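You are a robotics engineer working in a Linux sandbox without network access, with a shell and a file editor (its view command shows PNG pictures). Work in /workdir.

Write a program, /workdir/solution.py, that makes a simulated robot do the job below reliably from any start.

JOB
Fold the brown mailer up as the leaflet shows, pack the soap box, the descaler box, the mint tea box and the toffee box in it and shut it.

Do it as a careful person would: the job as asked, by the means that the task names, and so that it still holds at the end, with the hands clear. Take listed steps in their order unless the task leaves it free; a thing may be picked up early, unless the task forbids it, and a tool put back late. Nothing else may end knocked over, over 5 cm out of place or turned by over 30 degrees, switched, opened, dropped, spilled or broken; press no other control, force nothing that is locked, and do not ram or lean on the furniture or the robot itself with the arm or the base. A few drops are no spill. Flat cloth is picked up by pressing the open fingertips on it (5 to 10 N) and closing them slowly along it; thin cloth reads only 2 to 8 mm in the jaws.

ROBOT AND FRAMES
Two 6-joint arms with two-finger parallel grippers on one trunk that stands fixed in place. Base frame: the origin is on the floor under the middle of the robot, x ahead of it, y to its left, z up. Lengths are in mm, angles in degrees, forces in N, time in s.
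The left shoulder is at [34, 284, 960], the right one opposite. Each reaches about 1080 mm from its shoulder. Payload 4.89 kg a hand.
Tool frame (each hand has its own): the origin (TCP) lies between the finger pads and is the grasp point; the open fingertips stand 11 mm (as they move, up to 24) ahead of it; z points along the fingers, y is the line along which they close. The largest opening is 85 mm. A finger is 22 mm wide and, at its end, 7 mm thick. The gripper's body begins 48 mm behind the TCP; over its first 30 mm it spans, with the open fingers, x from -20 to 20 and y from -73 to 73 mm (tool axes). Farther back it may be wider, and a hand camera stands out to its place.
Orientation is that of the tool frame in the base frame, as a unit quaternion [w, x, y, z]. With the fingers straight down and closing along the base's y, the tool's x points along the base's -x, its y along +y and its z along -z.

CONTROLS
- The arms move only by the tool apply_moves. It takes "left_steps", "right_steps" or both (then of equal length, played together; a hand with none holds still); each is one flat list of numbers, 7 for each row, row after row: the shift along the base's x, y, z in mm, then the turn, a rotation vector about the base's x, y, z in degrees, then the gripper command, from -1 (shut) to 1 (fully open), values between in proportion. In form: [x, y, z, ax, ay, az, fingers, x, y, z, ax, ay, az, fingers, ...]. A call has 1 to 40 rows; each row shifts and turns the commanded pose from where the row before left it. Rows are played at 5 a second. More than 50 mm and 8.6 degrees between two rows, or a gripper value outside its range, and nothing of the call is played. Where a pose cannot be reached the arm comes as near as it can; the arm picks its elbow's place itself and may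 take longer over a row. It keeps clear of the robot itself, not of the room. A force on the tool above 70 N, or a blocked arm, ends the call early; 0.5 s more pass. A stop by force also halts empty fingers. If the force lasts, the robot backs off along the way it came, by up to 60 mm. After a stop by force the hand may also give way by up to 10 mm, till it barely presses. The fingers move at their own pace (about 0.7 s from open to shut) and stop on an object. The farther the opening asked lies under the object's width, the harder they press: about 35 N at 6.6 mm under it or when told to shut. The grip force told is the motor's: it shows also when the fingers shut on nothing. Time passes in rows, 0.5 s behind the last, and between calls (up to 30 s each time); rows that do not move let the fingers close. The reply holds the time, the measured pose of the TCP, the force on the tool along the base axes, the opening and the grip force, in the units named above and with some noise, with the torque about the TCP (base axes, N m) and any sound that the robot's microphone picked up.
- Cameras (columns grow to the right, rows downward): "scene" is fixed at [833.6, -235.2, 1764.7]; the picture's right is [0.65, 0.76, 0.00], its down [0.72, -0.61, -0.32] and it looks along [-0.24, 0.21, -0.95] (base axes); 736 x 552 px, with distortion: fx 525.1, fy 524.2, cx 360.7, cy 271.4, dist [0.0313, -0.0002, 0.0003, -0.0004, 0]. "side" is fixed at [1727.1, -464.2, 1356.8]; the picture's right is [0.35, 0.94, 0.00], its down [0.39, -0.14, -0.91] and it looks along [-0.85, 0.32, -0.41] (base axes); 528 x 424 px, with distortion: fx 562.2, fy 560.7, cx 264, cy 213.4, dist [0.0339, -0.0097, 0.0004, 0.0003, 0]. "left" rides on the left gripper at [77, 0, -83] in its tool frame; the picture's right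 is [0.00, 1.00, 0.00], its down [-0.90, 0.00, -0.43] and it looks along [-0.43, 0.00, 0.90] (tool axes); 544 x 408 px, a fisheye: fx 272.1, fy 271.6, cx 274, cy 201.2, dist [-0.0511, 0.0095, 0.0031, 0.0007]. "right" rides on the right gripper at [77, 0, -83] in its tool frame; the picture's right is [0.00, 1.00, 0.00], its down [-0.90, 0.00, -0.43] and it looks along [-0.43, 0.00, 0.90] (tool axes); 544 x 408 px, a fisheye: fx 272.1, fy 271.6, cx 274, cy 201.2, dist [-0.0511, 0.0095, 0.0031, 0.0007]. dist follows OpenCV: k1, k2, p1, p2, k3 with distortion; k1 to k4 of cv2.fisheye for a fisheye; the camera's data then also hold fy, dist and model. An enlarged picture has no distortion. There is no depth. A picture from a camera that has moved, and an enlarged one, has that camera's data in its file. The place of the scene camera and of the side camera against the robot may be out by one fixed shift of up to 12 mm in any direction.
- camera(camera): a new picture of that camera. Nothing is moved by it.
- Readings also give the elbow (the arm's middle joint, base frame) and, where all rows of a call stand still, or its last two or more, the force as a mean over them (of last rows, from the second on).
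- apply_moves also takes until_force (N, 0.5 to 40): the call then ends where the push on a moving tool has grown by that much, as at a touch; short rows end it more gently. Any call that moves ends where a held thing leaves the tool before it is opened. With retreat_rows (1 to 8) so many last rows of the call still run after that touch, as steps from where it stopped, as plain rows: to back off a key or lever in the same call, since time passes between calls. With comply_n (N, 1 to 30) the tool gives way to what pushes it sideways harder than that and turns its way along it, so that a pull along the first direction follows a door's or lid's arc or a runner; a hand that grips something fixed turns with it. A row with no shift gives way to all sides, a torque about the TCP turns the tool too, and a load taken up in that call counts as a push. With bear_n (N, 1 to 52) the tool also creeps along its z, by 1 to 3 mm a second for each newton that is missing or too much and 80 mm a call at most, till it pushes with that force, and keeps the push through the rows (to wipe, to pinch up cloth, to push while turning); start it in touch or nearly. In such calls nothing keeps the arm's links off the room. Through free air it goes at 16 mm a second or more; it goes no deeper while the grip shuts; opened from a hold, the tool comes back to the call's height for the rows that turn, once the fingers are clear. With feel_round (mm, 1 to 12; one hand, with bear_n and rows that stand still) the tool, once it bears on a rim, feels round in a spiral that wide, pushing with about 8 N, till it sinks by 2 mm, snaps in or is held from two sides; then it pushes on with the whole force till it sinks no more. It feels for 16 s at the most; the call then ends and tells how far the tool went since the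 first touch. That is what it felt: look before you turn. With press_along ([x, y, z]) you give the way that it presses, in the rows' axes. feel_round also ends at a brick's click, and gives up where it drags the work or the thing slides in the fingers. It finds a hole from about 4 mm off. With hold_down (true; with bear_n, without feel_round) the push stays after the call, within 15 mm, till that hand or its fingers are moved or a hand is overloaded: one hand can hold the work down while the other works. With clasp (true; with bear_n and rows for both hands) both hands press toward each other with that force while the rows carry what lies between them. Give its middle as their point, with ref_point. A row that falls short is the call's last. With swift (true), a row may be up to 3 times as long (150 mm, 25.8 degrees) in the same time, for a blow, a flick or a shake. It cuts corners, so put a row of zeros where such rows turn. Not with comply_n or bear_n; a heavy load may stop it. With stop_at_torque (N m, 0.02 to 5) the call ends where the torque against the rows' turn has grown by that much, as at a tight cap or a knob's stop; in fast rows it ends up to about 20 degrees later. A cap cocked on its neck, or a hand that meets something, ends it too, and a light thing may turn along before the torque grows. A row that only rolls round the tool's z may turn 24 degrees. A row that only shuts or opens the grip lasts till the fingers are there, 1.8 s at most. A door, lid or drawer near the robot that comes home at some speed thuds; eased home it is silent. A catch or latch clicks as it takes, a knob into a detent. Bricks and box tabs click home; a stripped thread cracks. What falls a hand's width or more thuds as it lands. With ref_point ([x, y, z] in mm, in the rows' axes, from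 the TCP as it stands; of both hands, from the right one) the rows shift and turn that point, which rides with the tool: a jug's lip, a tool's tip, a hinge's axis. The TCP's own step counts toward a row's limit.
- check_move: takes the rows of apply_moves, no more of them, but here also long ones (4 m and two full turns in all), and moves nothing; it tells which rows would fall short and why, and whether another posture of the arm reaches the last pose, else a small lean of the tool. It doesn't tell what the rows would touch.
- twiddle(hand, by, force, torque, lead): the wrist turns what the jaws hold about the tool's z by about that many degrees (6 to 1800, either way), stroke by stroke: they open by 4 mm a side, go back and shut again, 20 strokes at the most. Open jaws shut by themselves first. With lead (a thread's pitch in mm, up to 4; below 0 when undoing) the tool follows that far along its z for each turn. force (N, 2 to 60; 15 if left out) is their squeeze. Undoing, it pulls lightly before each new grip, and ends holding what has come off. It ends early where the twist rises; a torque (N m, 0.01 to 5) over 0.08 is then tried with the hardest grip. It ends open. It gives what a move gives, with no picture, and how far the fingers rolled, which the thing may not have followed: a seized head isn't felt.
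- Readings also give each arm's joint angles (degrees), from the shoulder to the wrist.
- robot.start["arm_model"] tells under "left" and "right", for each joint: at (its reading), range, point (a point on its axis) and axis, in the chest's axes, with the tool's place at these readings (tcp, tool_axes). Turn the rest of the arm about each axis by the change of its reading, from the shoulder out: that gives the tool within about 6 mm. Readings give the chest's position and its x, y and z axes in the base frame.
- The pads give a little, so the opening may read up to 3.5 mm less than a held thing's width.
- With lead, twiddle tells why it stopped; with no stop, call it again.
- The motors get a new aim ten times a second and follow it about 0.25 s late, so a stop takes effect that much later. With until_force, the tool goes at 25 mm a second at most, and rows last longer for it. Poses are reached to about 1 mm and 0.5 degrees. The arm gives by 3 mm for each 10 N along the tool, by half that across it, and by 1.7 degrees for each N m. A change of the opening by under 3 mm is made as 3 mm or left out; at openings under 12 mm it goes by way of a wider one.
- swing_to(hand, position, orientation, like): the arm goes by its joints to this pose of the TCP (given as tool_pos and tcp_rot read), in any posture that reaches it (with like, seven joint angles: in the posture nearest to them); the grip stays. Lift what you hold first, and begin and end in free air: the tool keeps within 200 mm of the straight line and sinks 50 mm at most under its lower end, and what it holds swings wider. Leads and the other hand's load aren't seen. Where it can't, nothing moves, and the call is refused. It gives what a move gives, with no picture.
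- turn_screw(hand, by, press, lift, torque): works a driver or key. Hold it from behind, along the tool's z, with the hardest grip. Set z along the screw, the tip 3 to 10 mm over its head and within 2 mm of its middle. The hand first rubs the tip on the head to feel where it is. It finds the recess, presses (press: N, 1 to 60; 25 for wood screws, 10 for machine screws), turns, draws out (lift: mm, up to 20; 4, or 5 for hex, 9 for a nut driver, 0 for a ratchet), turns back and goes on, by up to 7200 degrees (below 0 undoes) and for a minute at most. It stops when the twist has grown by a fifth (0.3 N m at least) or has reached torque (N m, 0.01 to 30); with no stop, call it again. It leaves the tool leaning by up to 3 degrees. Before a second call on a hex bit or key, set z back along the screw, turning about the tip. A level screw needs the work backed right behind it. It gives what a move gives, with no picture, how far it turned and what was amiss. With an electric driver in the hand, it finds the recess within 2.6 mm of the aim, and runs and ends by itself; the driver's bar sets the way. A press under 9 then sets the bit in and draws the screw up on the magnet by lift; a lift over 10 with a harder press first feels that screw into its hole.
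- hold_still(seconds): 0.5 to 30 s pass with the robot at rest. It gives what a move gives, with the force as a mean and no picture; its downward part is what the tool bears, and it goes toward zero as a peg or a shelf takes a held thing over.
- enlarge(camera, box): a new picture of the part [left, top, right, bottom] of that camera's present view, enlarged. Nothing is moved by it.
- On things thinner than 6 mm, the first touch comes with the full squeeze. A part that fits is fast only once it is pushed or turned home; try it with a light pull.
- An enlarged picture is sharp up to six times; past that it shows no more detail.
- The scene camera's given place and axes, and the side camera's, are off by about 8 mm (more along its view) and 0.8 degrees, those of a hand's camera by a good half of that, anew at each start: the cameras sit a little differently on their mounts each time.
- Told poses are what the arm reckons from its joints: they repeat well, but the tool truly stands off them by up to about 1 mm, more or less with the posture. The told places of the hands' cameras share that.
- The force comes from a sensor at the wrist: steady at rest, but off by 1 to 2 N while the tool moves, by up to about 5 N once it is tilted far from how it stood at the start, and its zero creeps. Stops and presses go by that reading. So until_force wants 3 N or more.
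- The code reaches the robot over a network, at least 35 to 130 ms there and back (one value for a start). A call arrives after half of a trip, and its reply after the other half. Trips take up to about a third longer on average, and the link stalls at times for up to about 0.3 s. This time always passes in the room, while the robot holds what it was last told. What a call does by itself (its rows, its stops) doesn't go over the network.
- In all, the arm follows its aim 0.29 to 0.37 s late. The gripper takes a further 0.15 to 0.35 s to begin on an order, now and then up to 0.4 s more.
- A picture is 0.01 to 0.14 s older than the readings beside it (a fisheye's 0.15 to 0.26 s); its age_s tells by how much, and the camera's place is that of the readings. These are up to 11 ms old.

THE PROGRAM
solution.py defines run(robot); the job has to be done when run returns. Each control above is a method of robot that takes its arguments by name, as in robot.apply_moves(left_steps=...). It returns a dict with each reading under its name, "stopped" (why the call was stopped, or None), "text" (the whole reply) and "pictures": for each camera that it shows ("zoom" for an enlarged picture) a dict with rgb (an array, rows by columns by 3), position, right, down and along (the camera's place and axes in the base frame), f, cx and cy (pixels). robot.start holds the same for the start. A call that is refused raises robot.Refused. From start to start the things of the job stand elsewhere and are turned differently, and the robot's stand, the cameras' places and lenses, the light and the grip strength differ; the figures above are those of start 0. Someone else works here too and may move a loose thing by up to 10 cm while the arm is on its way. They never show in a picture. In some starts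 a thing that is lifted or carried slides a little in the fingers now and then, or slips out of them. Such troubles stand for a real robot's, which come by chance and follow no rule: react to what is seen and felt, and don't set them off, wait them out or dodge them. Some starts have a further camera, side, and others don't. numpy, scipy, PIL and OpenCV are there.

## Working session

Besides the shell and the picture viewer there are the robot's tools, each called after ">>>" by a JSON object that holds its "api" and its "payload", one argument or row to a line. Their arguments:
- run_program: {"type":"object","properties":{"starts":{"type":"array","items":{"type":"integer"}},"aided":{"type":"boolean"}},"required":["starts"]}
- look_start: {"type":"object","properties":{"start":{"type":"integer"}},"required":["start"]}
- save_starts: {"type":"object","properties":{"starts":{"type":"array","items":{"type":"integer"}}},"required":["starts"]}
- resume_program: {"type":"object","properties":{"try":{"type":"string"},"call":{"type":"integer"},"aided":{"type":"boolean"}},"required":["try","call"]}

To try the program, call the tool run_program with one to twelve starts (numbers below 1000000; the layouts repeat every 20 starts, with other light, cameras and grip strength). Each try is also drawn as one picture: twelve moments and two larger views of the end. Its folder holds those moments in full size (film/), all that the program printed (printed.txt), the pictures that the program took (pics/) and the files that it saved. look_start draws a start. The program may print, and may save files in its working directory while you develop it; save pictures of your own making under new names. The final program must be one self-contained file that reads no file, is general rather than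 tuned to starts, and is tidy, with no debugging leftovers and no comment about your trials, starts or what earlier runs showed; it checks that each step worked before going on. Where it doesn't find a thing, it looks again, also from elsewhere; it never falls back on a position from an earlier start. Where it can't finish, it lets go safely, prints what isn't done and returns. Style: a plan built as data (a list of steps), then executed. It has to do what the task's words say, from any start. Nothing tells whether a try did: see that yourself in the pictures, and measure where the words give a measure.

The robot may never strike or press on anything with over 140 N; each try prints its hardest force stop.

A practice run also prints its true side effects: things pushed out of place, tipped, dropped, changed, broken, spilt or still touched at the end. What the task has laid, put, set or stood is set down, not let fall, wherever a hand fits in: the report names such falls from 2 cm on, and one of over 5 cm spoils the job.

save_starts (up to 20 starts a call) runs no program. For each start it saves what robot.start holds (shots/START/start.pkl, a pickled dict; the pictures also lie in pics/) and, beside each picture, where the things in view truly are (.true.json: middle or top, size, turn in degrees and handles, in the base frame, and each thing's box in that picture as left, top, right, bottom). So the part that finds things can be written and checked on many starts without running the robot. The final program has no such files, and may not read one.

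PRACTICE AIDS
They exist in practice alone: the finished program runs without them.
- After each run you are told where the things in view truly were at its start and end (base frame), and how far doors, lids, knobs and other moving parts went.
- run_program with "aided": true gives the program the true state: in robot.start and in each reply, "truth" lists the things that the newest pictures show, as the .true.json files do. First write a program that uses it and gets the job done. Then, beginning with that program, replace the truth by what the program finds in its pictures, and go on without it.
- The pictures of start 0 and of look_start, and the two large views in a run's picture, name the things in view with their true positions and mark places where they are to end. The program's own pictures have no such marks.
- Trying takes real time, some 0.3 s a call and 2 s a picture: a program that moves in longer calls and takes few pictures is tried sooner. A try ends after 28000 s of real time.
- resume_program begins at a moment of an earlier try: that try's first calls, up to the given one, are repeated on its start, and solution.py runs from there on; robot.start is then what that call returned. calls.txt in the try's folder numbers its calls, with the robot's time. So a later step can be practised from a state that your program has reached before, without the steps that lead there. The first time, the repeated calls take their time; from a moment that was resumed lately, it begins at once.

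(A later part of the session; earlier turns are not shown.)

```bash
cd /workdir && cat things.py see.py
```

```text
# ---------------------------------------------------------------- the things of the job

# The mailer's frame: origin under the middle of its base, x to its right, y toward its lid.
SIDE = {-1: 'left', 1: 'right'}
HALF = 1.5      # half the card's thickness

# A colour is log(red / green) and log(green / blue), less those of the grey table.
BROWN, PINK, BLUE, GREEN, YELLOW = (0.19, 0.26), (0.31, -0.07), (-0.34, -0.33), (-0.41, 0.36), (0.21, 0.94)
WHITE = (0, 0)
BOXES = {'soap box': ((68, 42, 18), PINK), 'descaler box': ((70, 40, 17), BLUE),
         'mint tea box': ((70, 44, 18), GREEN), 'toffee box': ((66, 40, 17), YELLOW)}


def rectangle(x0, x1, y0, y1):
    return [(x0, y0), (x1, y0), (x1, y1), (x0, y1)]


def prism(outline, z0, z1):
    return np.array([(x, y, z) for z in (z0, z1) for x, y in outline], float)


def cutting_pattern():
    """Each panel of the flat mailer: its parent, a point of its crease, the way out from the crease, its corners."""
    ear = [(94.8, 62), (145, 62), (148.8, 66), (148.8, 101.5), (124, 115), (94.8, 117.3)]
    wing = [(87.2, 122.7), (95, 124), (105, 129), (114, 137), (122, 146), (130, 157), (138.4, 171),
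            (138.4, 209.5), (87.2, 227.5)]
    tuck = [(82.3, 234.7), (82.3, 266), (80.5, 275), (75.5, 283), (68, 288), (59, 289.7)]
    panels = {
        'base': (None, (0, 0), (0, 1), rectangle(-98.1, 98.1, -59, 59)),
        'front wall': ('base', (0, -59), (0, -1), rectangle(-94.8, 94.8, -119.1, -59)),
        'back wall': ('base', (0, 59), (0, 1), rectangle(-94.8, 94.8, 59, 120)),
        'lid': ('back wall', (0, 120), (0, 1), rectangle(-87.2, 87.2, 120, 234.7)),
        'tuck flap': ('lid', (0, 234.7), (0, 1), tuck + [(-x, y) for x, y in tuck[::-1]])}
    for s, side in SIDE.items():
        for name, parent, crease, outline in (
                ('front ear', 'front wall', 94.8, [(x, -y) for x, y in ear]),
                ('back ear', 'back wall', 94.8, ear),
                ('lid wing', 'lid', 87.2, wing),
                ('outer wall', 'base', 98.1, rectangle(98.1, 159.2, -60.3, 60.3)),
                ('wall top', side + ' outer wall', 159.2, rectangle(159.2, 166, -56, 56)),
                ('inner wall', side + ' wall top', 166, [(166, -55.7), (223.8, -53), (223.8, 53), (166, 55.7)]),
                ('front tab', side + ' inner wall', 223.8, rectangle(223.8, 226.8, -42, -20)),
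                ('back tab', side + ' inner wall', 223.8, rectangle(223.8, 226.8, 20, 42))):
            panels[side + ' ' + name] = (parent, (s * crease, 0), (s, 0), [(s * x, y) for x, y in outline])
    return {name: (*panel[:3], prism(panel[3], -HALF, HALF)) for name, panel in panels.items()}


PANELS = cutting_pattern()


def placing(panel, folds):
    """Rotation and shift that take a panel from the flat pattern to its place at these crease angles."""
    parent, crease, out, _ = PANELS[panel]
    if parent is None:
        return np.eye(3), np.array([0, 0, HALF])
    axes, shift = placing(parent, folds)
    bend, pivot = turn(np.array([out[1], -out[0], 0]) * folds.get(panel, 0)), np.array([*crease, 0])
    return axes @ bend, shift + axes @ (pivot - bend @ pivot)


def panel_corners(panel, folds):
    axes, shift = placing(panel, folds)
    return PANELS[panel][3] @ axes.T + shift


class Thing:
    """Convex solids of one colour. The state holds their place and, for the mailer, its crease angles."""

    def __init__(self, name, colour, shape, yaws):
        self.name, self.colour, self.shape, self.yaws = name, colour, shape, yaws
        self.state, self.lost = {}, False

    @property
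    def place(self):
        return np.array([self.state[key] for key in ('x', 'y', 'yaw')])

    @place.setter
    def place(self, place):
        self.state.update(zip(('x', 'y', 'yaw'), place))

    def solids(self, state, table):
        frame = Frame([state['x'], state['y'], table.level + state.get('z', 0)], state['yaw'])
        return [frame.out(solid) for solid in self.shape(state)]


def new_mailer():
    return Thing('mailer', BROWN, lambda folds: [panel_corners(panel, folds) for panel in PANELS], range(-180, 180, 5))


def new_box(name):
    (length, width, height), colour = BOXES[name]
    block = prism(rectangle(-length / 2, length / 2, -width / 2, width / 2), 0, height)
    return Thing(name, colour, lambda state: [block], range(0, 180, 12))


LEAFLET = np.array([(-210, -96, 0), (210, -96, 0), (-210, 96, 265), (210, 96, 265)], float)


def new_leaflet():
    return Thing('leaflet', WHITE, lambda state: [LEAFLET], range(-30, 31, 3))


TABLE_SIZE = 860, 700
CELL = 4    # the plan of the table is a grid of cells this wide
GRID = np.stack(np.meshgrid(np.arange(100., 1300, CELL), np.arange(-620., 720, CELL), indexing='ij'), -1)


class Table:
    """The table's top. Until it is measured, it is taken as a strip at the usual height before the robot."""

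    def __init__(self):
        self.level, self.measured = 740, False
        self.near, self.far, self.right, self.left = 350, 1000, -170, 120

    def frame(self, place=(0, 0, 0)):
        return Frame([place[0], place[1], self.level], place[2])

    def points(self, plan):
        return np.concatenate([plan, np.full((*np.shape(plan)[:-1], 1), self.level)], -1)

    def inside(self, plan):
        """How far these points lie within the edges."""
        return np.minimum(plan - (self.near, self.right), (self.far, self.left) - plan).min(-1)


# ---------------------------------------------------------------- seeing

CAMERAS = ('scene',) + HANDS
LOOSE = {'x': 20, 'y': 20, 'yaw': 8}


def lookup(image, pixels):
    pixels = np.float32(np.clip(pixels, -9, 9999))
    return cv2.remap(image, pixels[..., 0], pixels[..., 1], cv2.INTER_LINEAR)


def paint(image, pixels, value):
    cv2.fillPoly(image, [np.int32(np.clip(pixels, -3000, 3000) * 8)], value, shift=3)


def footprint(solids):
    mask = np.zeros(GRID.shape[:2], np.uint8)
    for solid in solids:
        paint(mask, cv2.convexHull(np.float32((solid[:, :2] - GRID[0, 0])[:, ::-1] / CELL)), 1)
    return mask > 0


def distance_from(mask):
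    """Each cell's distance in mm from the nearest marked cell."""
    return cv2.distanceTransform(np.uint8(mask == 0), cv2.DIST_L2, 5) * CELL


class View:
    """One picture, with its tones taken against the table's and with the arms and the floor masked."""

    def __init__(self, camera, picture, mounts, arms, table, focus):
        self.camera, self.picture, self.mounts = camera, picture, mounts
        self.place = np.array(picture['position'], float)
        self.axes = np.array([picture[axis] for axis in ('right', 'down', 'along')], float)
        red, green, blue = np.log(cv2.GaussianBlur(np.float32(picture['rgb']), (0, 0), 0.7) + 4).transpose(2, 0, 1)
        self.tones = np.dstack([red - green, green - blue, (red + green + blue) / 3])
        self.bare_of_arms = np.ones_like(red)
        for ball, pixel in zip(arms, self.pixels(arms[:, :3])):
            size = (ball[3] + 6) / np.linalg.norm(ball[:3] - self.place)
            if size < 0.7 and (ball[:3] - self.place) @ self.axes[2] > 20:
                cv2.circle(self.bare_of_arms, tuple(map(int, pixel)), int(1.2 * picture['f'] * np.arcsin(size)), 0, -1)
        self.clear = self.bare_of_arms.copy()
        if table.measured:
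            floor = np.array(rectangle(-300, 1700, table.right - 1000, table.right + 3))
            paint(self.clear, self.pixels(table.points(np.vstack(np.linspace(floor, np.roll(floor, -1, 0), 80, axis=1)))), 0)
        grey = self.table_tone(table, focus)
        self.tones -= grey
        self.headroom = max(np.log(250) - grey[2], 0.2)

    def pixels(self, points, mounts=None):
        """Where points show. `mounts` holds, by camera and axis, how far each camera sits off its told place."""
        picture, mount = self.picture, [(mounts or self.mounts)[self.camera, i] for i in range(6)]
        x, y, z = np.moveaxis(((points - self.place) @ self.axes.T - mount[:3]) @ turn(mount[3:]), -1, 0)
        k = picture['dist'] if picture.get('model') else np.zeros(5)
        if picture.get('model') == 'fisheye':
            aside = np.hypot(x, y) + 1e-9
            angle = np.arctan2(aside, z)
            gain = angle * np.polyval([*k[::-1], 1], np.minimum(angle, 1.3) ** 2) / aside
            u, v = x * gain, y * gain
        else:
            x, y = x / np.maximum(z, 1), y / np.maximum(z, 1)
            r2 = np.minimum(x * x + y * y, 2)
            gain = 1 + k[0] * r2 + k[1] * r2 ** 2 + k[4] * r2 ** 3 + 2 * (k[2] * y + k[3] * x)
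            u, v = x * gain + k[3] * r2, y * gain + k[2] * r2
        return np.stack([picture['f'] * u + picture['cx'], picture.get('fy', picture['f']) * v + picture['cy']], -1)

    def table_tone(self, table, focus):
        """The tone of the greyish parts of the table that lie nearest to the focus."""
        plan = GRID[::3, ::3][table.inside(GRID[::3, ::3]) > 10]
        pixels = self.pixels(table.points(plan[np.argsort(np.linalg.norm(plan - focus, axis=1))]))[None]
        tones = lookup(self.tones, pixels)[lookup(self.clear, pixels) == 1]
        greys = tones[(np.abs(tones - (0, 0.04, 5)) < (0.17, 0.15, 0.9)).all(1)]
        return np.median(greys[:400] if len(greys) > 10 else self.tones.reshape(-1, 3), 0)

    def likeness(self, colour):
        """From 1 where the picture has this colour to -1 where it has another; 0 where it is masked."""
        red, green, light = self.tones.transpose(2, 0, 1)
        if colour == WHITE:
            like = 10 * (light + 2 * np.minimum(red + green, 0.08)) - 2
        else:
            ratio = (red + 1j * green) / complex(*colour)
            if colour == PINK:      # it washes out in a bright picture
                ratio += 1.5 * np.maximum(light / self.headroom - 0.4, 0)
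            like = 2 * (np.minimum(ratio.real, 1) - np.maximum(np.abs(ratio.imag) - 0.15, 0)) - 1
        if colour == YELLOW:
            like = np.minimum(like, -self.likeness(BROWN))
        return np.float32(np.clip(like, -1, 1) * self.clear)

    def rim(self, solids):
        """Points round the solids' silhouette, as blends of their corners, and the way out there in the picture."""
        corners = np.vstack(solids)
        pick, first = np.eye(len(corners)), 0
        covered, blends, normals = np.zeros_like(self.clear), [], []
        for solid in solids:
            rays = (solid - self.place) @ self.axes.T
            rays /= np.linalg.norm(rays, axis=1)[:, None]
            ahead = unit(rays.mean(0))
            right = unit(np.cross([0, 1, 0], ahead))
            flat = rays @ np.c_[right, np.cross(ahead, right)] / np.maximum(rays @ ahead, 0.05)[:, None]
            hull = cv2.convexHull(np.float32(flat * 1000), returnPoints=False).ravel() + first
            first += len(solid)
            ends = np.roll(hull, -1)
            counts = np.int32(np.linalg.norm(corners[ends] - corners[hull], axis=1) / 4) + 1
            share = np.concatenate([np.arange(count) / count for count in counts])
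            along = np.repeat(pick[ends] - pick[hull], counts, 0)
            blend = np.repeat(pick[hull], counts, 0) + share[:, None] * along
            pixels = self.pixels(blend @ corners)
            paint(covered, pixels, 1)
            normal = (self.pixels((blend + along / 100) @ corners) - pixels) @ [[0, -1], [1, 0]]
            blends.append(blend[share > 0])
            normals.append((normal / (np.hypot(*normal.T)[:, None] + 1e-12))[share > 0])
        blend, normal = np.vstack(blends), np.vstack(normals)
        beside = self.pixels(blend @ corners)[:, None] + np.array([-3, 2.5, 5])[:, None] * normal[:, None]
        free = (lookup(covered, beside)[:, 1:].max(1) < 0.5) & (lookup(self.clear, beside).min(1) == 1)
        return blend[free], normal[free]


def edge_offsets(likeness, pixels, normals, reach):
    """How far along each normal the colour ends, in pixels; NaN where there is no clean edge within reach."""
    steps = np.arange(-reach - 4, reach + 5)
    profile = lookup(likeness, pixels[:, None] + steps[:, None] * normals[:, None])
    runs = np.lib.stride_tricks.sliding_window_view(profile, 8, axis=1)
    clean = (runs[..., 3] > 0) & (runs[..., 4] <= 0) & (runs[..., :3].mean(2) > 0.2) & (runs[..., 5:].mean(2) < -0.3)
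    offsets = np.where(clean, steps[3:-4] + runs[..., 3] / np.maximum(runs[..., 3] - runs[..., 4], 1e-6), np.inf)
    nearest = offsets[np.arange(len(pixels)), np.abs(offsets).argmin(1)]
    return np.where(np.isfinite(nearest), nearest, np.nan)


def fit(thing, guess, views, table, spreads):
    """Draws the thing's silhouette onto the edges in the views by changing the values named in `spreads`, each
    within about its spread. Gives the values, the number of rim points on an edge and the number in view."""
    values, keys, spread = dict(guess), list(spreads), np.array(list(spreads.values()), float)
    start, likenesses = np.array([values[key] for key in keys]), [view.likeness(thing.colour) for view in views]
    for reach in (24, 24, 16, 16, 10, 10, 7, 7, 5, 5):
        trials = [values] + [{**values, key: values[key] + 0.05} for key in keys]
        solids = [thing.solids(trial, table) for trial in trials]
        corners = [np.vstack(each) for each in solids]
        now = np.array([values[key] for key in keys])
        stiffness, pull, matched, total = np.diag(spread ** -2), (start - now) / spread ** 2, 0, 0
        for view, likeness in zip(views, likenesses):
            blend, normals = view.rim(solids[0])
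            if not len(blend):
                continue
            pixels = np.array([view.pixels(blend @ each, trial) for each, trial in zip(corners, trials)])
            offsets = edge_offsets(likeness, pixels[0], normals, reach)
            seen = np.isfinite(offsets)
            slack = 1 + view.picture['f'] / np.linalg.norm(blend[seen] @ corners[0] - view.place, axis=1)
            slopes = ((pixels[1:] - pixels[0]) * normals).sum(2)[:, seen] / 0.05
            weights = 1 / ((reach - 5) ** 2 / 2 + slack ** 2 + 4 * offsets[seen] ** 2)
            stiffness += slopes * weights @ slopes.T
            pull += slopes * weights @ offsets[seen]
            matched, total = matched + np.sum(np.abs(offsets[seen]) < 1.4 * slack), total + len(blend)
        values.update(zip(keys, now + np.linalg.solve(stiffness, pull)))
    return {key: values[key] for key in keys}, matched, total


def search(thing, view, table):
    """The place on the table at which the thing's silhouette covers its colour best."""
    plan = lookup(view.likeness(thing.colour), view.pixels(table.points(GRID)))
    allowed, found = table.inside(GRID) > (-20 if table.measured else -200), []
    near = thing.place[:2] if thing.state else GRID[allowed].mean(0)
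    for yaw in thing.yaws:
        solids = thing.solids({**thing.state, 'x': near[0], 'y': near[1], 'yaw': yaw}, table)
        shadows = [view.place[:2] + ray[:, :2] * (table.level - view.place[2]) / np.minimum(ray[:, 2:], -20) - near
                   for ray in (solid - view.place for solid in solids)]
        half = min(int(np.abs(np.vstack(shadows)).max() / CELL) + 8, 140)
        inside = np.zeros((2 * half + 1,) * 2, np.float32)
        for shadow in shadows:
            paint(inside, cv2.convexHull(np.float32(shadow[:, ::-1] / CELL + half)), 1)
        around = cv2.dilate(inside, np.ones((11, 11))) - inside
        pattern = inside / (inside.sum() + 1) - around / (around.sum() + 1)
        scores = cv2.filter2D(plan, -1, pattern, borderType=cv2.BORDER_CONSTANT)[allowed]
        found.append((scores.max(), *GRID[allowed][scores.argmax()], yaw))
    return dict(zip(LOOSE, max(found)[1:]))


def edge_strength(view, mailer, table, panel, angle):
    """How sharply the picture changes across the free edges of a panel, were it folded by this angle."""
    _, crease, out, flat = PANELS[panel]
    middle = len(flat) // 2
    corners = table.frame(mailer.place).out(panel_corners(panel, {**mailer.state, panel: angle}))
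    corners, depth = (corners[:middle] + corners[middle:]) / 2, (flat[:middle, :2] - crease) @ out
    strengths = []
    for i in range(middle):
        if max(depth[i - 1], depth[i]) > 1:
            count = int(np.linalg.norm(corners[i] - corners[i - 1]) / 2) + 2
            pixels = view.pixels(np.linspace(corners[i - 1], corners[i], count))
            across = pixels[:, None] + np.arange(-3, 4)[:, None] * (unit(pixels[-1] - pixels[0]) @ [[0, -1], [1, 0]])
            profiles = lookup(view.tones, across)[lookup(view.bare_of_arms, across).min(1) == 1]
            strengths += list(np.minimum(np.ptp(profiles[..., 2], axis=1), 0.25))
    return np.mean(strengths) if strengths else 0


class Eyes:
    def __init__(self, arms, table):
        self.arms, self.table, self.views = arms, table, {}
        self.mounts = {(camera, axis): 0 for camera in CAMERAS for axis in range(6)}
        self.overview = None

    def look(self, cameras, thing=None):
        """New views; with a thing, that of the scene camera is enlarged round it."""
        robot, focus = self.arms.robot, thing.place[:2] if thing else (650, 0)
        self.arms.call('hold_still', seconds=0.5)
        for camera in cameras:
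            picture = None
            if camera == 'scene' and thing:
                pixels = self.overview.pixels(np.vstack(thing.solids(thing.state, self.table)))
                size = np.array(self.overview.clear.shape[::-1])
                box = [*np.clip(pixels.min(0) - 50, 0, size - 60), *np.clip(pixels.max(0) + 50, 60, size)]
                picture = robot.enlarge(camera=camera, box=[int(edge) for edge in box])['pictures']['zoom']
            self.views[camera] = View(camera, picture or robot.camera(camera=camera)['pictures'][camera],
                                      self.mounts, self.arms.shape(), self.table, focus)
            if camera == 'scene' and not thing:
                self.overview = self.views[camera]
        return [self.views[camera] for camera in cameras]

    def find(self, thing, views, spreads=LOOSE, share=0.7):
        """Finds the thing where it was last, else anywhere in the views. Tells whether it did."""
        for view in [None] * bool(thing.state) + views:
            guess = {**self.mounts, **thing.state, **(search(thing, view, self.table) if view else {})}
            values, matched, total = fit(thing, guess, views, self.table, spreads)
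            if matched >= max(25, share * total):
                for key, value in values.items():
                    (self.mounts if key in self.mounts else thing.state)[key] = value
                thing.lost = False
                return True
        thing.lost = True
        return False

    def bare_table(self):
        """1 for the cells in which the last overview shows the table's own grey, -1 for others, 0 for hidden ones."""
        pixels = self.overview.pixels(self.table.points(GRID))
        grey = (np.abs(lookup(self.overview.tones, pixels)) < (0.05, 0.05, 0.36)).all(2)
        return np.where(grey, 1, -1) * (lookup(self.overview.bare_of_arms, pixels) == 1)

    def measure_table(self, mailer):
        """Finds the table's right and near edges in the last overview."""
        table, xs, ys = self.table, GRID[:, 0, 0], GRID[0, :, 1]
        top = np.where(footprint(mailer.solids(mailer.state, table)), 1, self.bare_table())

        def beginning(votes, places):
            climb = np.cumsum(np.where(votes > 0, 1, -1))
            end = np.argmax(climb - np.minimum.accumulate(climb))
            return places[np.argmin(climb[:end + 1])] + CELL / 2
        table.right = beginning(top[(xs > table.near) & (xs < table.far)].sum(0), ys)
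        table.near = beginning(top[:, (ys > table.right) & (ys < table.right + TABLE_SIZE[1] / 2)].sum(1), xs)
        table.far, table.left, table.measured = table.near + TABLE_SIZE[0], table.right + TABLE_SIZE[1], True
```

```bash
cd /workdir && cat job.py push.py boxes.py
```

```text
# ---------------------------------------------------------------- the state of the job

HAND_OF = {-1: 'left', 1: 'right'}
STATION_X = 596     # the mailer is folded this far ahead, its lid away from the robot, its right side off the table
OVERHUNG, SUPPORTED = 45, 115   # how far its middle lies within the table's edge


class Job:
    def __init__(self, robot):
        self.arms, self.table = Arms(robot), Table()
        self.eyes = Eyes(self.arms, self.table)
        self.mailer, self.leaflet = new_mailer(), new_leaflet()
        self.boxes = {name: new_box(name) for name in BOXES}
        self.holder = None      # the hand that pinches the front wall
        self.carrier = None     # the hand that holds a box
        self.locked = set()     # panels that can no longer swing
        self.inset = OVERHUNG

    def station(self):
        return np.array([STATION_X, self.table.right + self.inset, -90])

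    def work_at(self, place=(0, 0, 0)):
        """From here on the hands' waypoints are given in the frame of this place on the table."""
        self.arms.frame = self.table.frame(place)
        return self.arms

    def go_home(self, *hands):
        arms = self.work_at()
        away = [hand for hand in hands or HANDS if np.abs(arms.aim[hand] - HOME[hand]).max() > 5]
        if away:
            arms.travel({hand: arms.frame.pose_into(HOME[hand]) for hand in away})

    def spreads(self, thing):
        return {**LOOSE, **{key: 2 if key in self.locked else 12 for key in thing.state if key in PANELS}}

    def find(self, thing, cameras):
        if not self.eyes.find(thing, self.eyes.look(cameras, thing), self.spreads(thing)):
            raise Failed('the %s is not to be seen as expected' % thing.name)

    def locate(self, cameras=CAMERAS):
        self.find(self.mailer, cameras)
        self.mailer.state['yaw'] = wrap(self.mailer.state['yaw'])
        return self.work_at(self.mailer.place)

    def seek(self, thing):
        """Looks for a thing all over the table, first from above and then with the right hand's camera."""
        self.go_home()
        places = [(x, self.table.right + y) for y in (100, 280) for x in (400, 620, 840)]
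        views = self.eyes.look(['scene'])
        while not self.eyes.find(thing, views, self.spreads(thing), 0.3 if thing is self.leaflet else 0.6):
            if not places:
                raise Failed('the %s is nowhere to be seen' % thing.name)
            self.arms.travel({'right': to(*places.pop(0), 320, 180, (0, 0), 85)})
            views = self.eyes.look(['right'])


def find_table(job):
    job.seek(job.mailer)
    job.eyes.measure_table(job.mailer)


def touch_table(job):
    job.go_home()
    job.eyes.look(['scene'])
    spots = GRID[(distance_from(job.eyes.bare_table() < 1) > 45) & (job.table.inside(GRID) > 50)]
    if not len(spots):
        raise Failed('no bare spot on the table')
    spot = spots[np.linalg.norm(spots - job.station()[:2], axis=1).argmin()]
    job.arms.travel({'right': to(*spot, 25, 180, (0, 0), 0)})
    job.table.level += job.arms.feel('right', 50)
    job.work_at().go('right', to(z=100))


def calibrate(job):
    """Finds how the three cameras sit on their mounts, from views of the flat mailer."""
    arms, views = job.work_at(), []
    x, y, _ = job.table.frame(job.mailer.place).out([*BALANCE, 0])
    for pose in (to(x + 30, y - 40, 230, 180), to(x, y - 20, 200, 265), to(x - 110, y - 30, 170, 330)):
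        arms.go('right', to(lean=(0, 0), jaws=85), pose)
        views += job.eyes.look(['right'], job.mailer)
    job.go_home('right')
    views += job.eyes.look(['scene'], job.mailer)
    arms.travel({'left': to(x - 60, y, 260, 180, (0, 0), 85)})
    views += job.eyes.look(['left'], job.mailer)
    job.go_home('left')
    play = {(camera, axis): (8 if axis < 3 else 0.8) / (1 if camera == 'scene' else 2) for camera, axis in job.eyes.mounts}
    if not job.eyes.find(job.mailer, views, {**LOOSE, **play}, 0.88):
        raise Failed('the views of the mailer do not agree')


def survey(job):
    find_table(job)
    for thing in (job.leaflet, *job.boxes.values()):
        if not job.eyes.find(thing, [job.eyes.overview], share=0.3 if thing is job.leaflet else 0.7):
            job.seek(thing)
    corners = job.table.frame(job.leaflet.place).out(LEAFLET)
    job.arms.obstacles = np.vstack([balls(*ends, 3, 22) for ends in np.linspace(corners[:2], corners[2:], 17)])


# ---------------------------------------------------------------- sliding the flat mailer to the table's edge

BALANCE, GYRATION = (0, 50), 165    # the flat mailer's centre of mass and the radius of its friction
OUTLINE = np.array([complex(s * x, y) for s in (-1, 1) for x, y in (
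    (50, -119), (124, -115), (149, -101), (227, -53), (227, 0), (227, 53), (149, 101), (138, 171), (138, 210), (72, 288))])

# The shut fingers fit these nooks of the outline, and can push there in these directions.
NOOKS = (((156, -71.5), (95, 115, 135, 155, 175)), ((156, 71.5), (185, 205, 225, 245, 265)),
         ((94.5, 239), (195, 220, 245)))
PUSHES = np.array([(s * x, y, 90 + s * (way - 90), length) for s in (-1, 1) for (x, y), ways in NOOKS
                   for way in ways for length in (14, 28, 44, 62, 82, 105, 130)])


def heading(angle):
    return np.exp(1j * np.radians(angle))


def as_pairs(numbers):
    return np.stack([numbers.real, numbers.imag], -1)


def laid(places, points):
    """Points of the pattern, as complex numbers, with the mailer at these places."""
    return places[..., :1] + 1j * places[..., 1:2] + heading(places[..., 2:]) * points


def pushed(places, pushes, part=1):
    """Where a push takes the flat mailer, by the usual model of slow sliding."""
    x, y, way, length = np.moveaxis(pushes, -1, 0)
    spin = np.degrees(((x - BALANCE[0]) * sin(way) - (y - BALANCE[1]) * cos(way)) * length * part / GYRATION ** 2)
    yaw, balance = places[..., 2], complex(*BALANCE)
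    middle = laid(places, balance)[..., 0] + length * part * np.sinc(spin / 360) * heading(yaw + way + spin / 2)
    origin = middle - heading(yaw + spin) * balance
    return np.stack([origin.real, origin.imag, yaw + spin], -1)


def misfit(job, places):
    """Under 1 where the front wall's right end juts out over the table's edge and both arms can work on it."""
    off = places - (650, job.table.right + 60, -50)
    return np.linalg.norm([off[..., 0] / 65, off[..., 1] / 27, wrap(off[..., 2]) / 21], axis=0)


def leaflet_gap(job, points):
    local = (points - complex(*job.leaflet.place[:2])) / heading(job.leaflet.place[2])
    return np.maximum(np.abs(local.real) - LEAFLET[1, 0], LEAFLET[1, 1] - local.imag)


def hazard(job, places, boxes):
    """A cost for each push's place: near the leaflet, on a box, too far off the table, or the nook out of reach."""
    rim, nook = laid(places, OUTLINE), laid(places, PUSHES[:, :1] + 1j * PUSHES[:, 1:2])[..., 0]
    support = job.table.inside(as_pairs(laid(places, complex(*BALANCE))[..., 0]))
    stretch = np.abs(nook - complex(*job.arms.bodies['right'].foot[:2]))
    shortfalls = [30 - leaflet_gap(job, rim).min(-1), 75 - support, 50 - leaflet_gap(job, nook), stretch - 880]
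    shortfalls += [(60 - np.abs(rim - complex(*box.place[:2])).min(-1)) / 10 for box in boxes]
    return np.maximum(shortfalls, 0).sum(0) / 6


def push_way(place, push):
    """The right hand's poses for a push: down beside the nook, along with the mailer, back a little and up."""
    x, y, way, length = push
    nook = complex(x, y)
    clear = nook + 9 * complex(np.sign(x), np.sign(y))
    places = [pushed(place, push, part) for part in np.linspace(0, 1, 7)]
    roll = 180 + wrap(places[3][2] - 90, 180) - places[3][2]
    stops = [(place, clear, 70), (place, clear, 0.2), *[(each, nook, 0.2) for each in places],
             (places[-1], nook - 4 * heading(way), 0.2), (places[-1], clear, 70)]
    return [to(*as_pairs(laid(each, point))[0], z, each[2] + roll, (0, 0), 0) for each, point, z in stops]


def plan_pushes(job, boxes):
    """The cheapest series of pushes that a beam search finds, of those whose first push the right hand can make."""
    start = job.mailer.place
    places, costs, series, options = start[None], np.zeros(1), [[]], []
    for _ in range(6):
        ends = pushed(places[:, None], PUSHES)
        spent = costs[:, None] + 0.3 + PUSHES[:, 3] / 500
        spent += sum(hazard(job, pushed(places[:, None], PUSHES, part), boxes) for part in (0.1, 0.55, 1))
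        totals = spent + np.maximum(misfit(job, ends), 0.3)
        order = np.argsort(totals, axis=None)
        distinct = np.unique(np.round(ends.reshape(-1, 3)[order] / (20, 20, 8)), axis=0, return_index=True)[1]
        best = np.unravel_index(order[np.sort(distinct)[:80]], totals.shape)
        places, costs, series = ends[best], spent[best], [series[i] + [j] for i, j in zip(*best)]
        options += zip(totals[best], series)
    barred = set()
    for _, pushes in sorted(options):
        if pushes[0] not in barred and job.work_at().free('right', *push_way(start, PUSHES[pushes[0]])):
            return PUSHES[pushes]
        barred.add(pushes[0])
    raise Failed('no way to push the mailer')


def slide_to_edge(job):
    job.go_home('left')
    for _ in range(14):
        x, y, _ = job.table.frame(job.mailer.place).out([*BALANCE, 0])
        job.work_at().travel({'right': to(min(x, 750), min(y - 30, 50), 220, 220, (0, 0), 0)})
        job.locate(['right'])
        place = job.mailer.place
        if misfit(job, place) < 1:
            return
        push = plan_pushes(job, job.boxes.values())[0]
        job.work_at().travel({'right': push_way(place, push)[0]})
        job.locate(['right'])
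        if np.abs(wrap(job.mailer.place - place)).max() < 6:
            _, down, *along, up = push_way(job.mailer.place, push)
            job.work_at().go('right', raised(down, 12))
            job.arms.go('right', raised(down, 4), down, *along, pace=12)
            job.arms.go('right', up)
    raise Failed('the mailer does not slide into place')


# ---------------------------------------------------------------- handling the four boxes

# Where each box goes in the mailer. The lid's wings and tuck flap need the room along the side and front walls.
BERTHS = {'soap box': (-43.5, 27), 'descaler box': (40, 27), 'mint tea box': (-42.5, -21), 'toffee box': (40, -21)}
TIPPED = 10     # a box is set in tipped by this much, which keeps the knuckles off the side wall
HOVER = 90


def grasps():
    """Ways to take a box, upright ones first: the pose in the box's frame, the side of the box that the jaws
    span, and how far they are askew (they turn the box square as they shut). A leaning hand reaches farther."""
    for lean in range(0, 61, 5):
        for side, skew in ((1, 0), (1, -12), (1, 12), (0, 0), (1, -25), (1, 25)):
            for way in (90 - 90 * side, 270 - 90 * side):
                out = min(lean, 15) * side
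                yield to(out * cos(way), out * sin(way), 5 + 11 * sin(lean), way + 180 * (lean > 35),
                         (lean * cos(way), lean * sin(way)), 85 - 15 * side), side, skew


def placed(job, hand, place, grasp, skew=0):
    """The hand's pose for a grasp of a box at this place."""
    askew = np.r_[grasp[:3], Frame(yaw=skew).pose_out(grasp)[3:]]
    return job.arms.bodies[hand].unwound(Frame([*place[:2], 0], place[2]).pose_out(askew))


def fingers_clear(job, box, pose):
    spread = tool_axes(pose)[:2, 1] * (pose[6] / 2 + 6)
    for other in job.boxes.values():
        tips = job.table.frame(other.place).into(job.table.points([pose[:2] + spread, pose[:2] - spread]))
        if other is not box and (np.abs(tips[:, :2]) < np.array(BOXES[other.name][0][:2]) / 2 + 13).all(1).any():
            return False
    return True


def choose_grasp(job, box, choices, hands=('right', 'left')):
    for hand in hands:
        for grasp, side, skew in choices:
            pose = placed(job, hand, box.place, grasp, skew)
            if fingers_clear(job, box, pose) and job.arms.free(hand, backed(pose, HOVER), pose, raised(pose, 35)):
                return hand, pose, grasp, BOXES[box.name][0][side]
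    raise Failed('the %s is out of reach' % box.name)


def check_hold(job, box, span):
    if not span - 6 < job.arms.opening(job.carrier) < span + 4 or job.arms.reading[job.carrier + '_gripper_force'] < 4:
        box.lost = True
        raise Failed('the %s is not in the jaws' % box.name)


def pick_up(job, box, choices, hands=('right', 'left')):
    """Takes a box after a close look at it. Gives the hand's pose in the box's frame and the width held."""
    arms = job.work_at()
    for _ in range(4):
        hand, pose, grasp, span = choose_grasp(job, box, choices, hands)
        job.go_home(*set(HANDS) - {hand})
        arms.travel({hand: backed(pose, HOVER)})
        job.find(box, [hand])
        again = choose_grasp(job, box, choices, hands)
        if again[0] == hand and np.abs(again[1] - pose).max() < 14:
            break
    else:
        raise Failed('the %s does not stay put' % box.name)
    _, pose, grasp, span = again
    arms.go(hand, backed(pose, 45), pose, pace=20)
    arms.jaws(hand, span - 8)
    job.carrier = hand
    arms.shift(hand, z=35, pace=15)
    check_hold(job, box, span)
    return backed(grasp, finger_reach(grasp[6]) - finger_reach(span - 8), span - 8), span


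def set_down(job, box, span, depth, opening):
    check_hold(job, box, span)
    job.arms.feel(job.carrier, depth, pace=2)
    job.arms.jaws(job.carrier, opening)
    hand, job.carrier = job.carrier, None
    job.arms.go(hand, backed(job.arms.pose(hand), 30), pace=8)
    job.arms.go(hand, backed(job.arms.pose(hand), HOVER - 30))


def parking_room(job, box):
    """For each cell, how far a box there stays clear of the edges and the other things, and of all that folding sweeps."""
    places = [job.mailer.place]
    if misfit(job, places[0]) > 1:
        for push in plan_pushes(job, ()):
            places += [pushed(places[-1], push, part) for part in (0.25, 0.5, 0.75, 1)]
    places += list(np.linspace((*places[-1][:2], wrap(places[-1][2])), job.station(), 6))
    swept = [solid for place in places for solid in job.mailer.solids(dict(zip(LOOSE, place)), job.table)]
    swept += [job.table.frame(job.station()).out(prism(rectangle(-290, 0, -110, 290), 0, 0))]
    gaps = [job.table.inside(GRID) - 42, leaflet_gap(job, GRID @ (1, 1j)) - 90]
    gaps += [np.linalg.norm(GRID - other.place[:2], axis=2) - 100 for other in job.boxes.values() if other is not box]
    return np.min(gaps, 0), distance_from(footprint(swept)) - 50


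def choose_spot(job, grasp, merit):
    """The place of most merit to which the hand can carry its box and from which the right hand can pack it."""
    arms, lifted = job.arms, job.arms.pose(job.carrier)
    spots = GRID[::5, ::5].reshape(-1, 2)[np.argsort(-merit[::5, ::5], axis=None)]
    for spot in spots[:400]:
        for swing in (0, 40, -40, 80, -80, 120, -120):
            place = (*spot, lifted[3] - grasp[3] + swing)
            pose = placed(job, job.carrier, place, grasp)
            if handy(job, place) and arms.free(job.carrier, backed(pose, HOVER), pose, raised(pose, 35), lifted):
                return place
    raise Failed('no room to put the box')


def park(job, name):
    """Puts a box out of the mailer's way, where the right hand can take it upright; by stages if need be."""
    box, arms = job.boxes[name], job.work_at()
    for stage in range(3):
        free, unswept = parking_room(job, box)
        unswept = np.minimum(unswept, STATION_X - 120 - GRID[..., 0])
        distance = np.linalg.norm(GRID - box.place[:2], axis=2)
        if np.minimum(free + 10, unswept).flat[distance.argmin()] > -15 * stage and handy(job, box.place, 4):
            return
        grasp, span = pick_up(job, box, list(grasps()))
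        hand = job.carrier
        place = choose_spot(job, grasp, 5 * np.minimum(free, 0) + np.minimum(free, 15) + np.minimum(unswept, 25) - distance / 15)
        pose = placed(job, hand, place, grasp)
        arms.go(hand, raised(pose, 35), raised(pose, 12), pace=30)
        set_down(job, box, span, 20, min(span + 24, 85))
        box.place = place
        job.find(box, [hand])


PACKING_GRASPS = [(to(0, -5 * s, 10, 180 + 90 * s, (0, -12 * s), 85), 0, 0) for s in (1, -1)]


def handy(job, place, margin=12):
    """Whether the right hand could take a box for packing there, and that much nearer to the robot."""
    poses = [placed(job, 'right', np.subtract(place, (margin, 0, 0)), grasp) for grasp, _, _ in PACKING_GRASPS]
    return any(job.arms.free('right', backed(pose, HOVER), pose - (0, 0, 0, margin, 0, 0, 0), pose + (0, 0, 0, margin, 0, 0, 0))
               for pose in poses)


def pack(job, name):
    box, (x, y), (length, width, _) = job.boxes[name], BERTHS[name], BOXES[name][0]
    release_front_wall(job)
    grasp, span = pick_up(job, box, PACKING_GRASPS, ['right'])
    s = np.sign(x)
    level = Frame([x, y, 2 * HALF], 270 - grasp[3]).pose_out(grasp)
    pose = swung(level, np.array([x - s * length / 2, y, 2 * HALF]), [0, -s * TIPPED, 0])
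    inward = (-12 * s, 0, 0, 0, 0, 0, 0)
    arms = job.work_at(job.mailer.place)
    arms.travel({'right': to(0, -90, 105, 270, level[4:6], level[6])}, 105)
    check_hold(job, box, span)
    job.locate(['scene', 'right'])
    arms.go('right', raised(pose + inward, 85), raised(pose + inward, 24), raised(pose, 22), pace=15)
    set_down(job, box, span, 28, span + 7)
    box.place = *arms.frame.out([x, y, 0])[:2], arms.frame.yaw
    box.state['z'] = 2 * HALF
    arms.go('right', to(0, 0, 130, 270, (0, -8), 85))
    job.find(box, ['right'])
```

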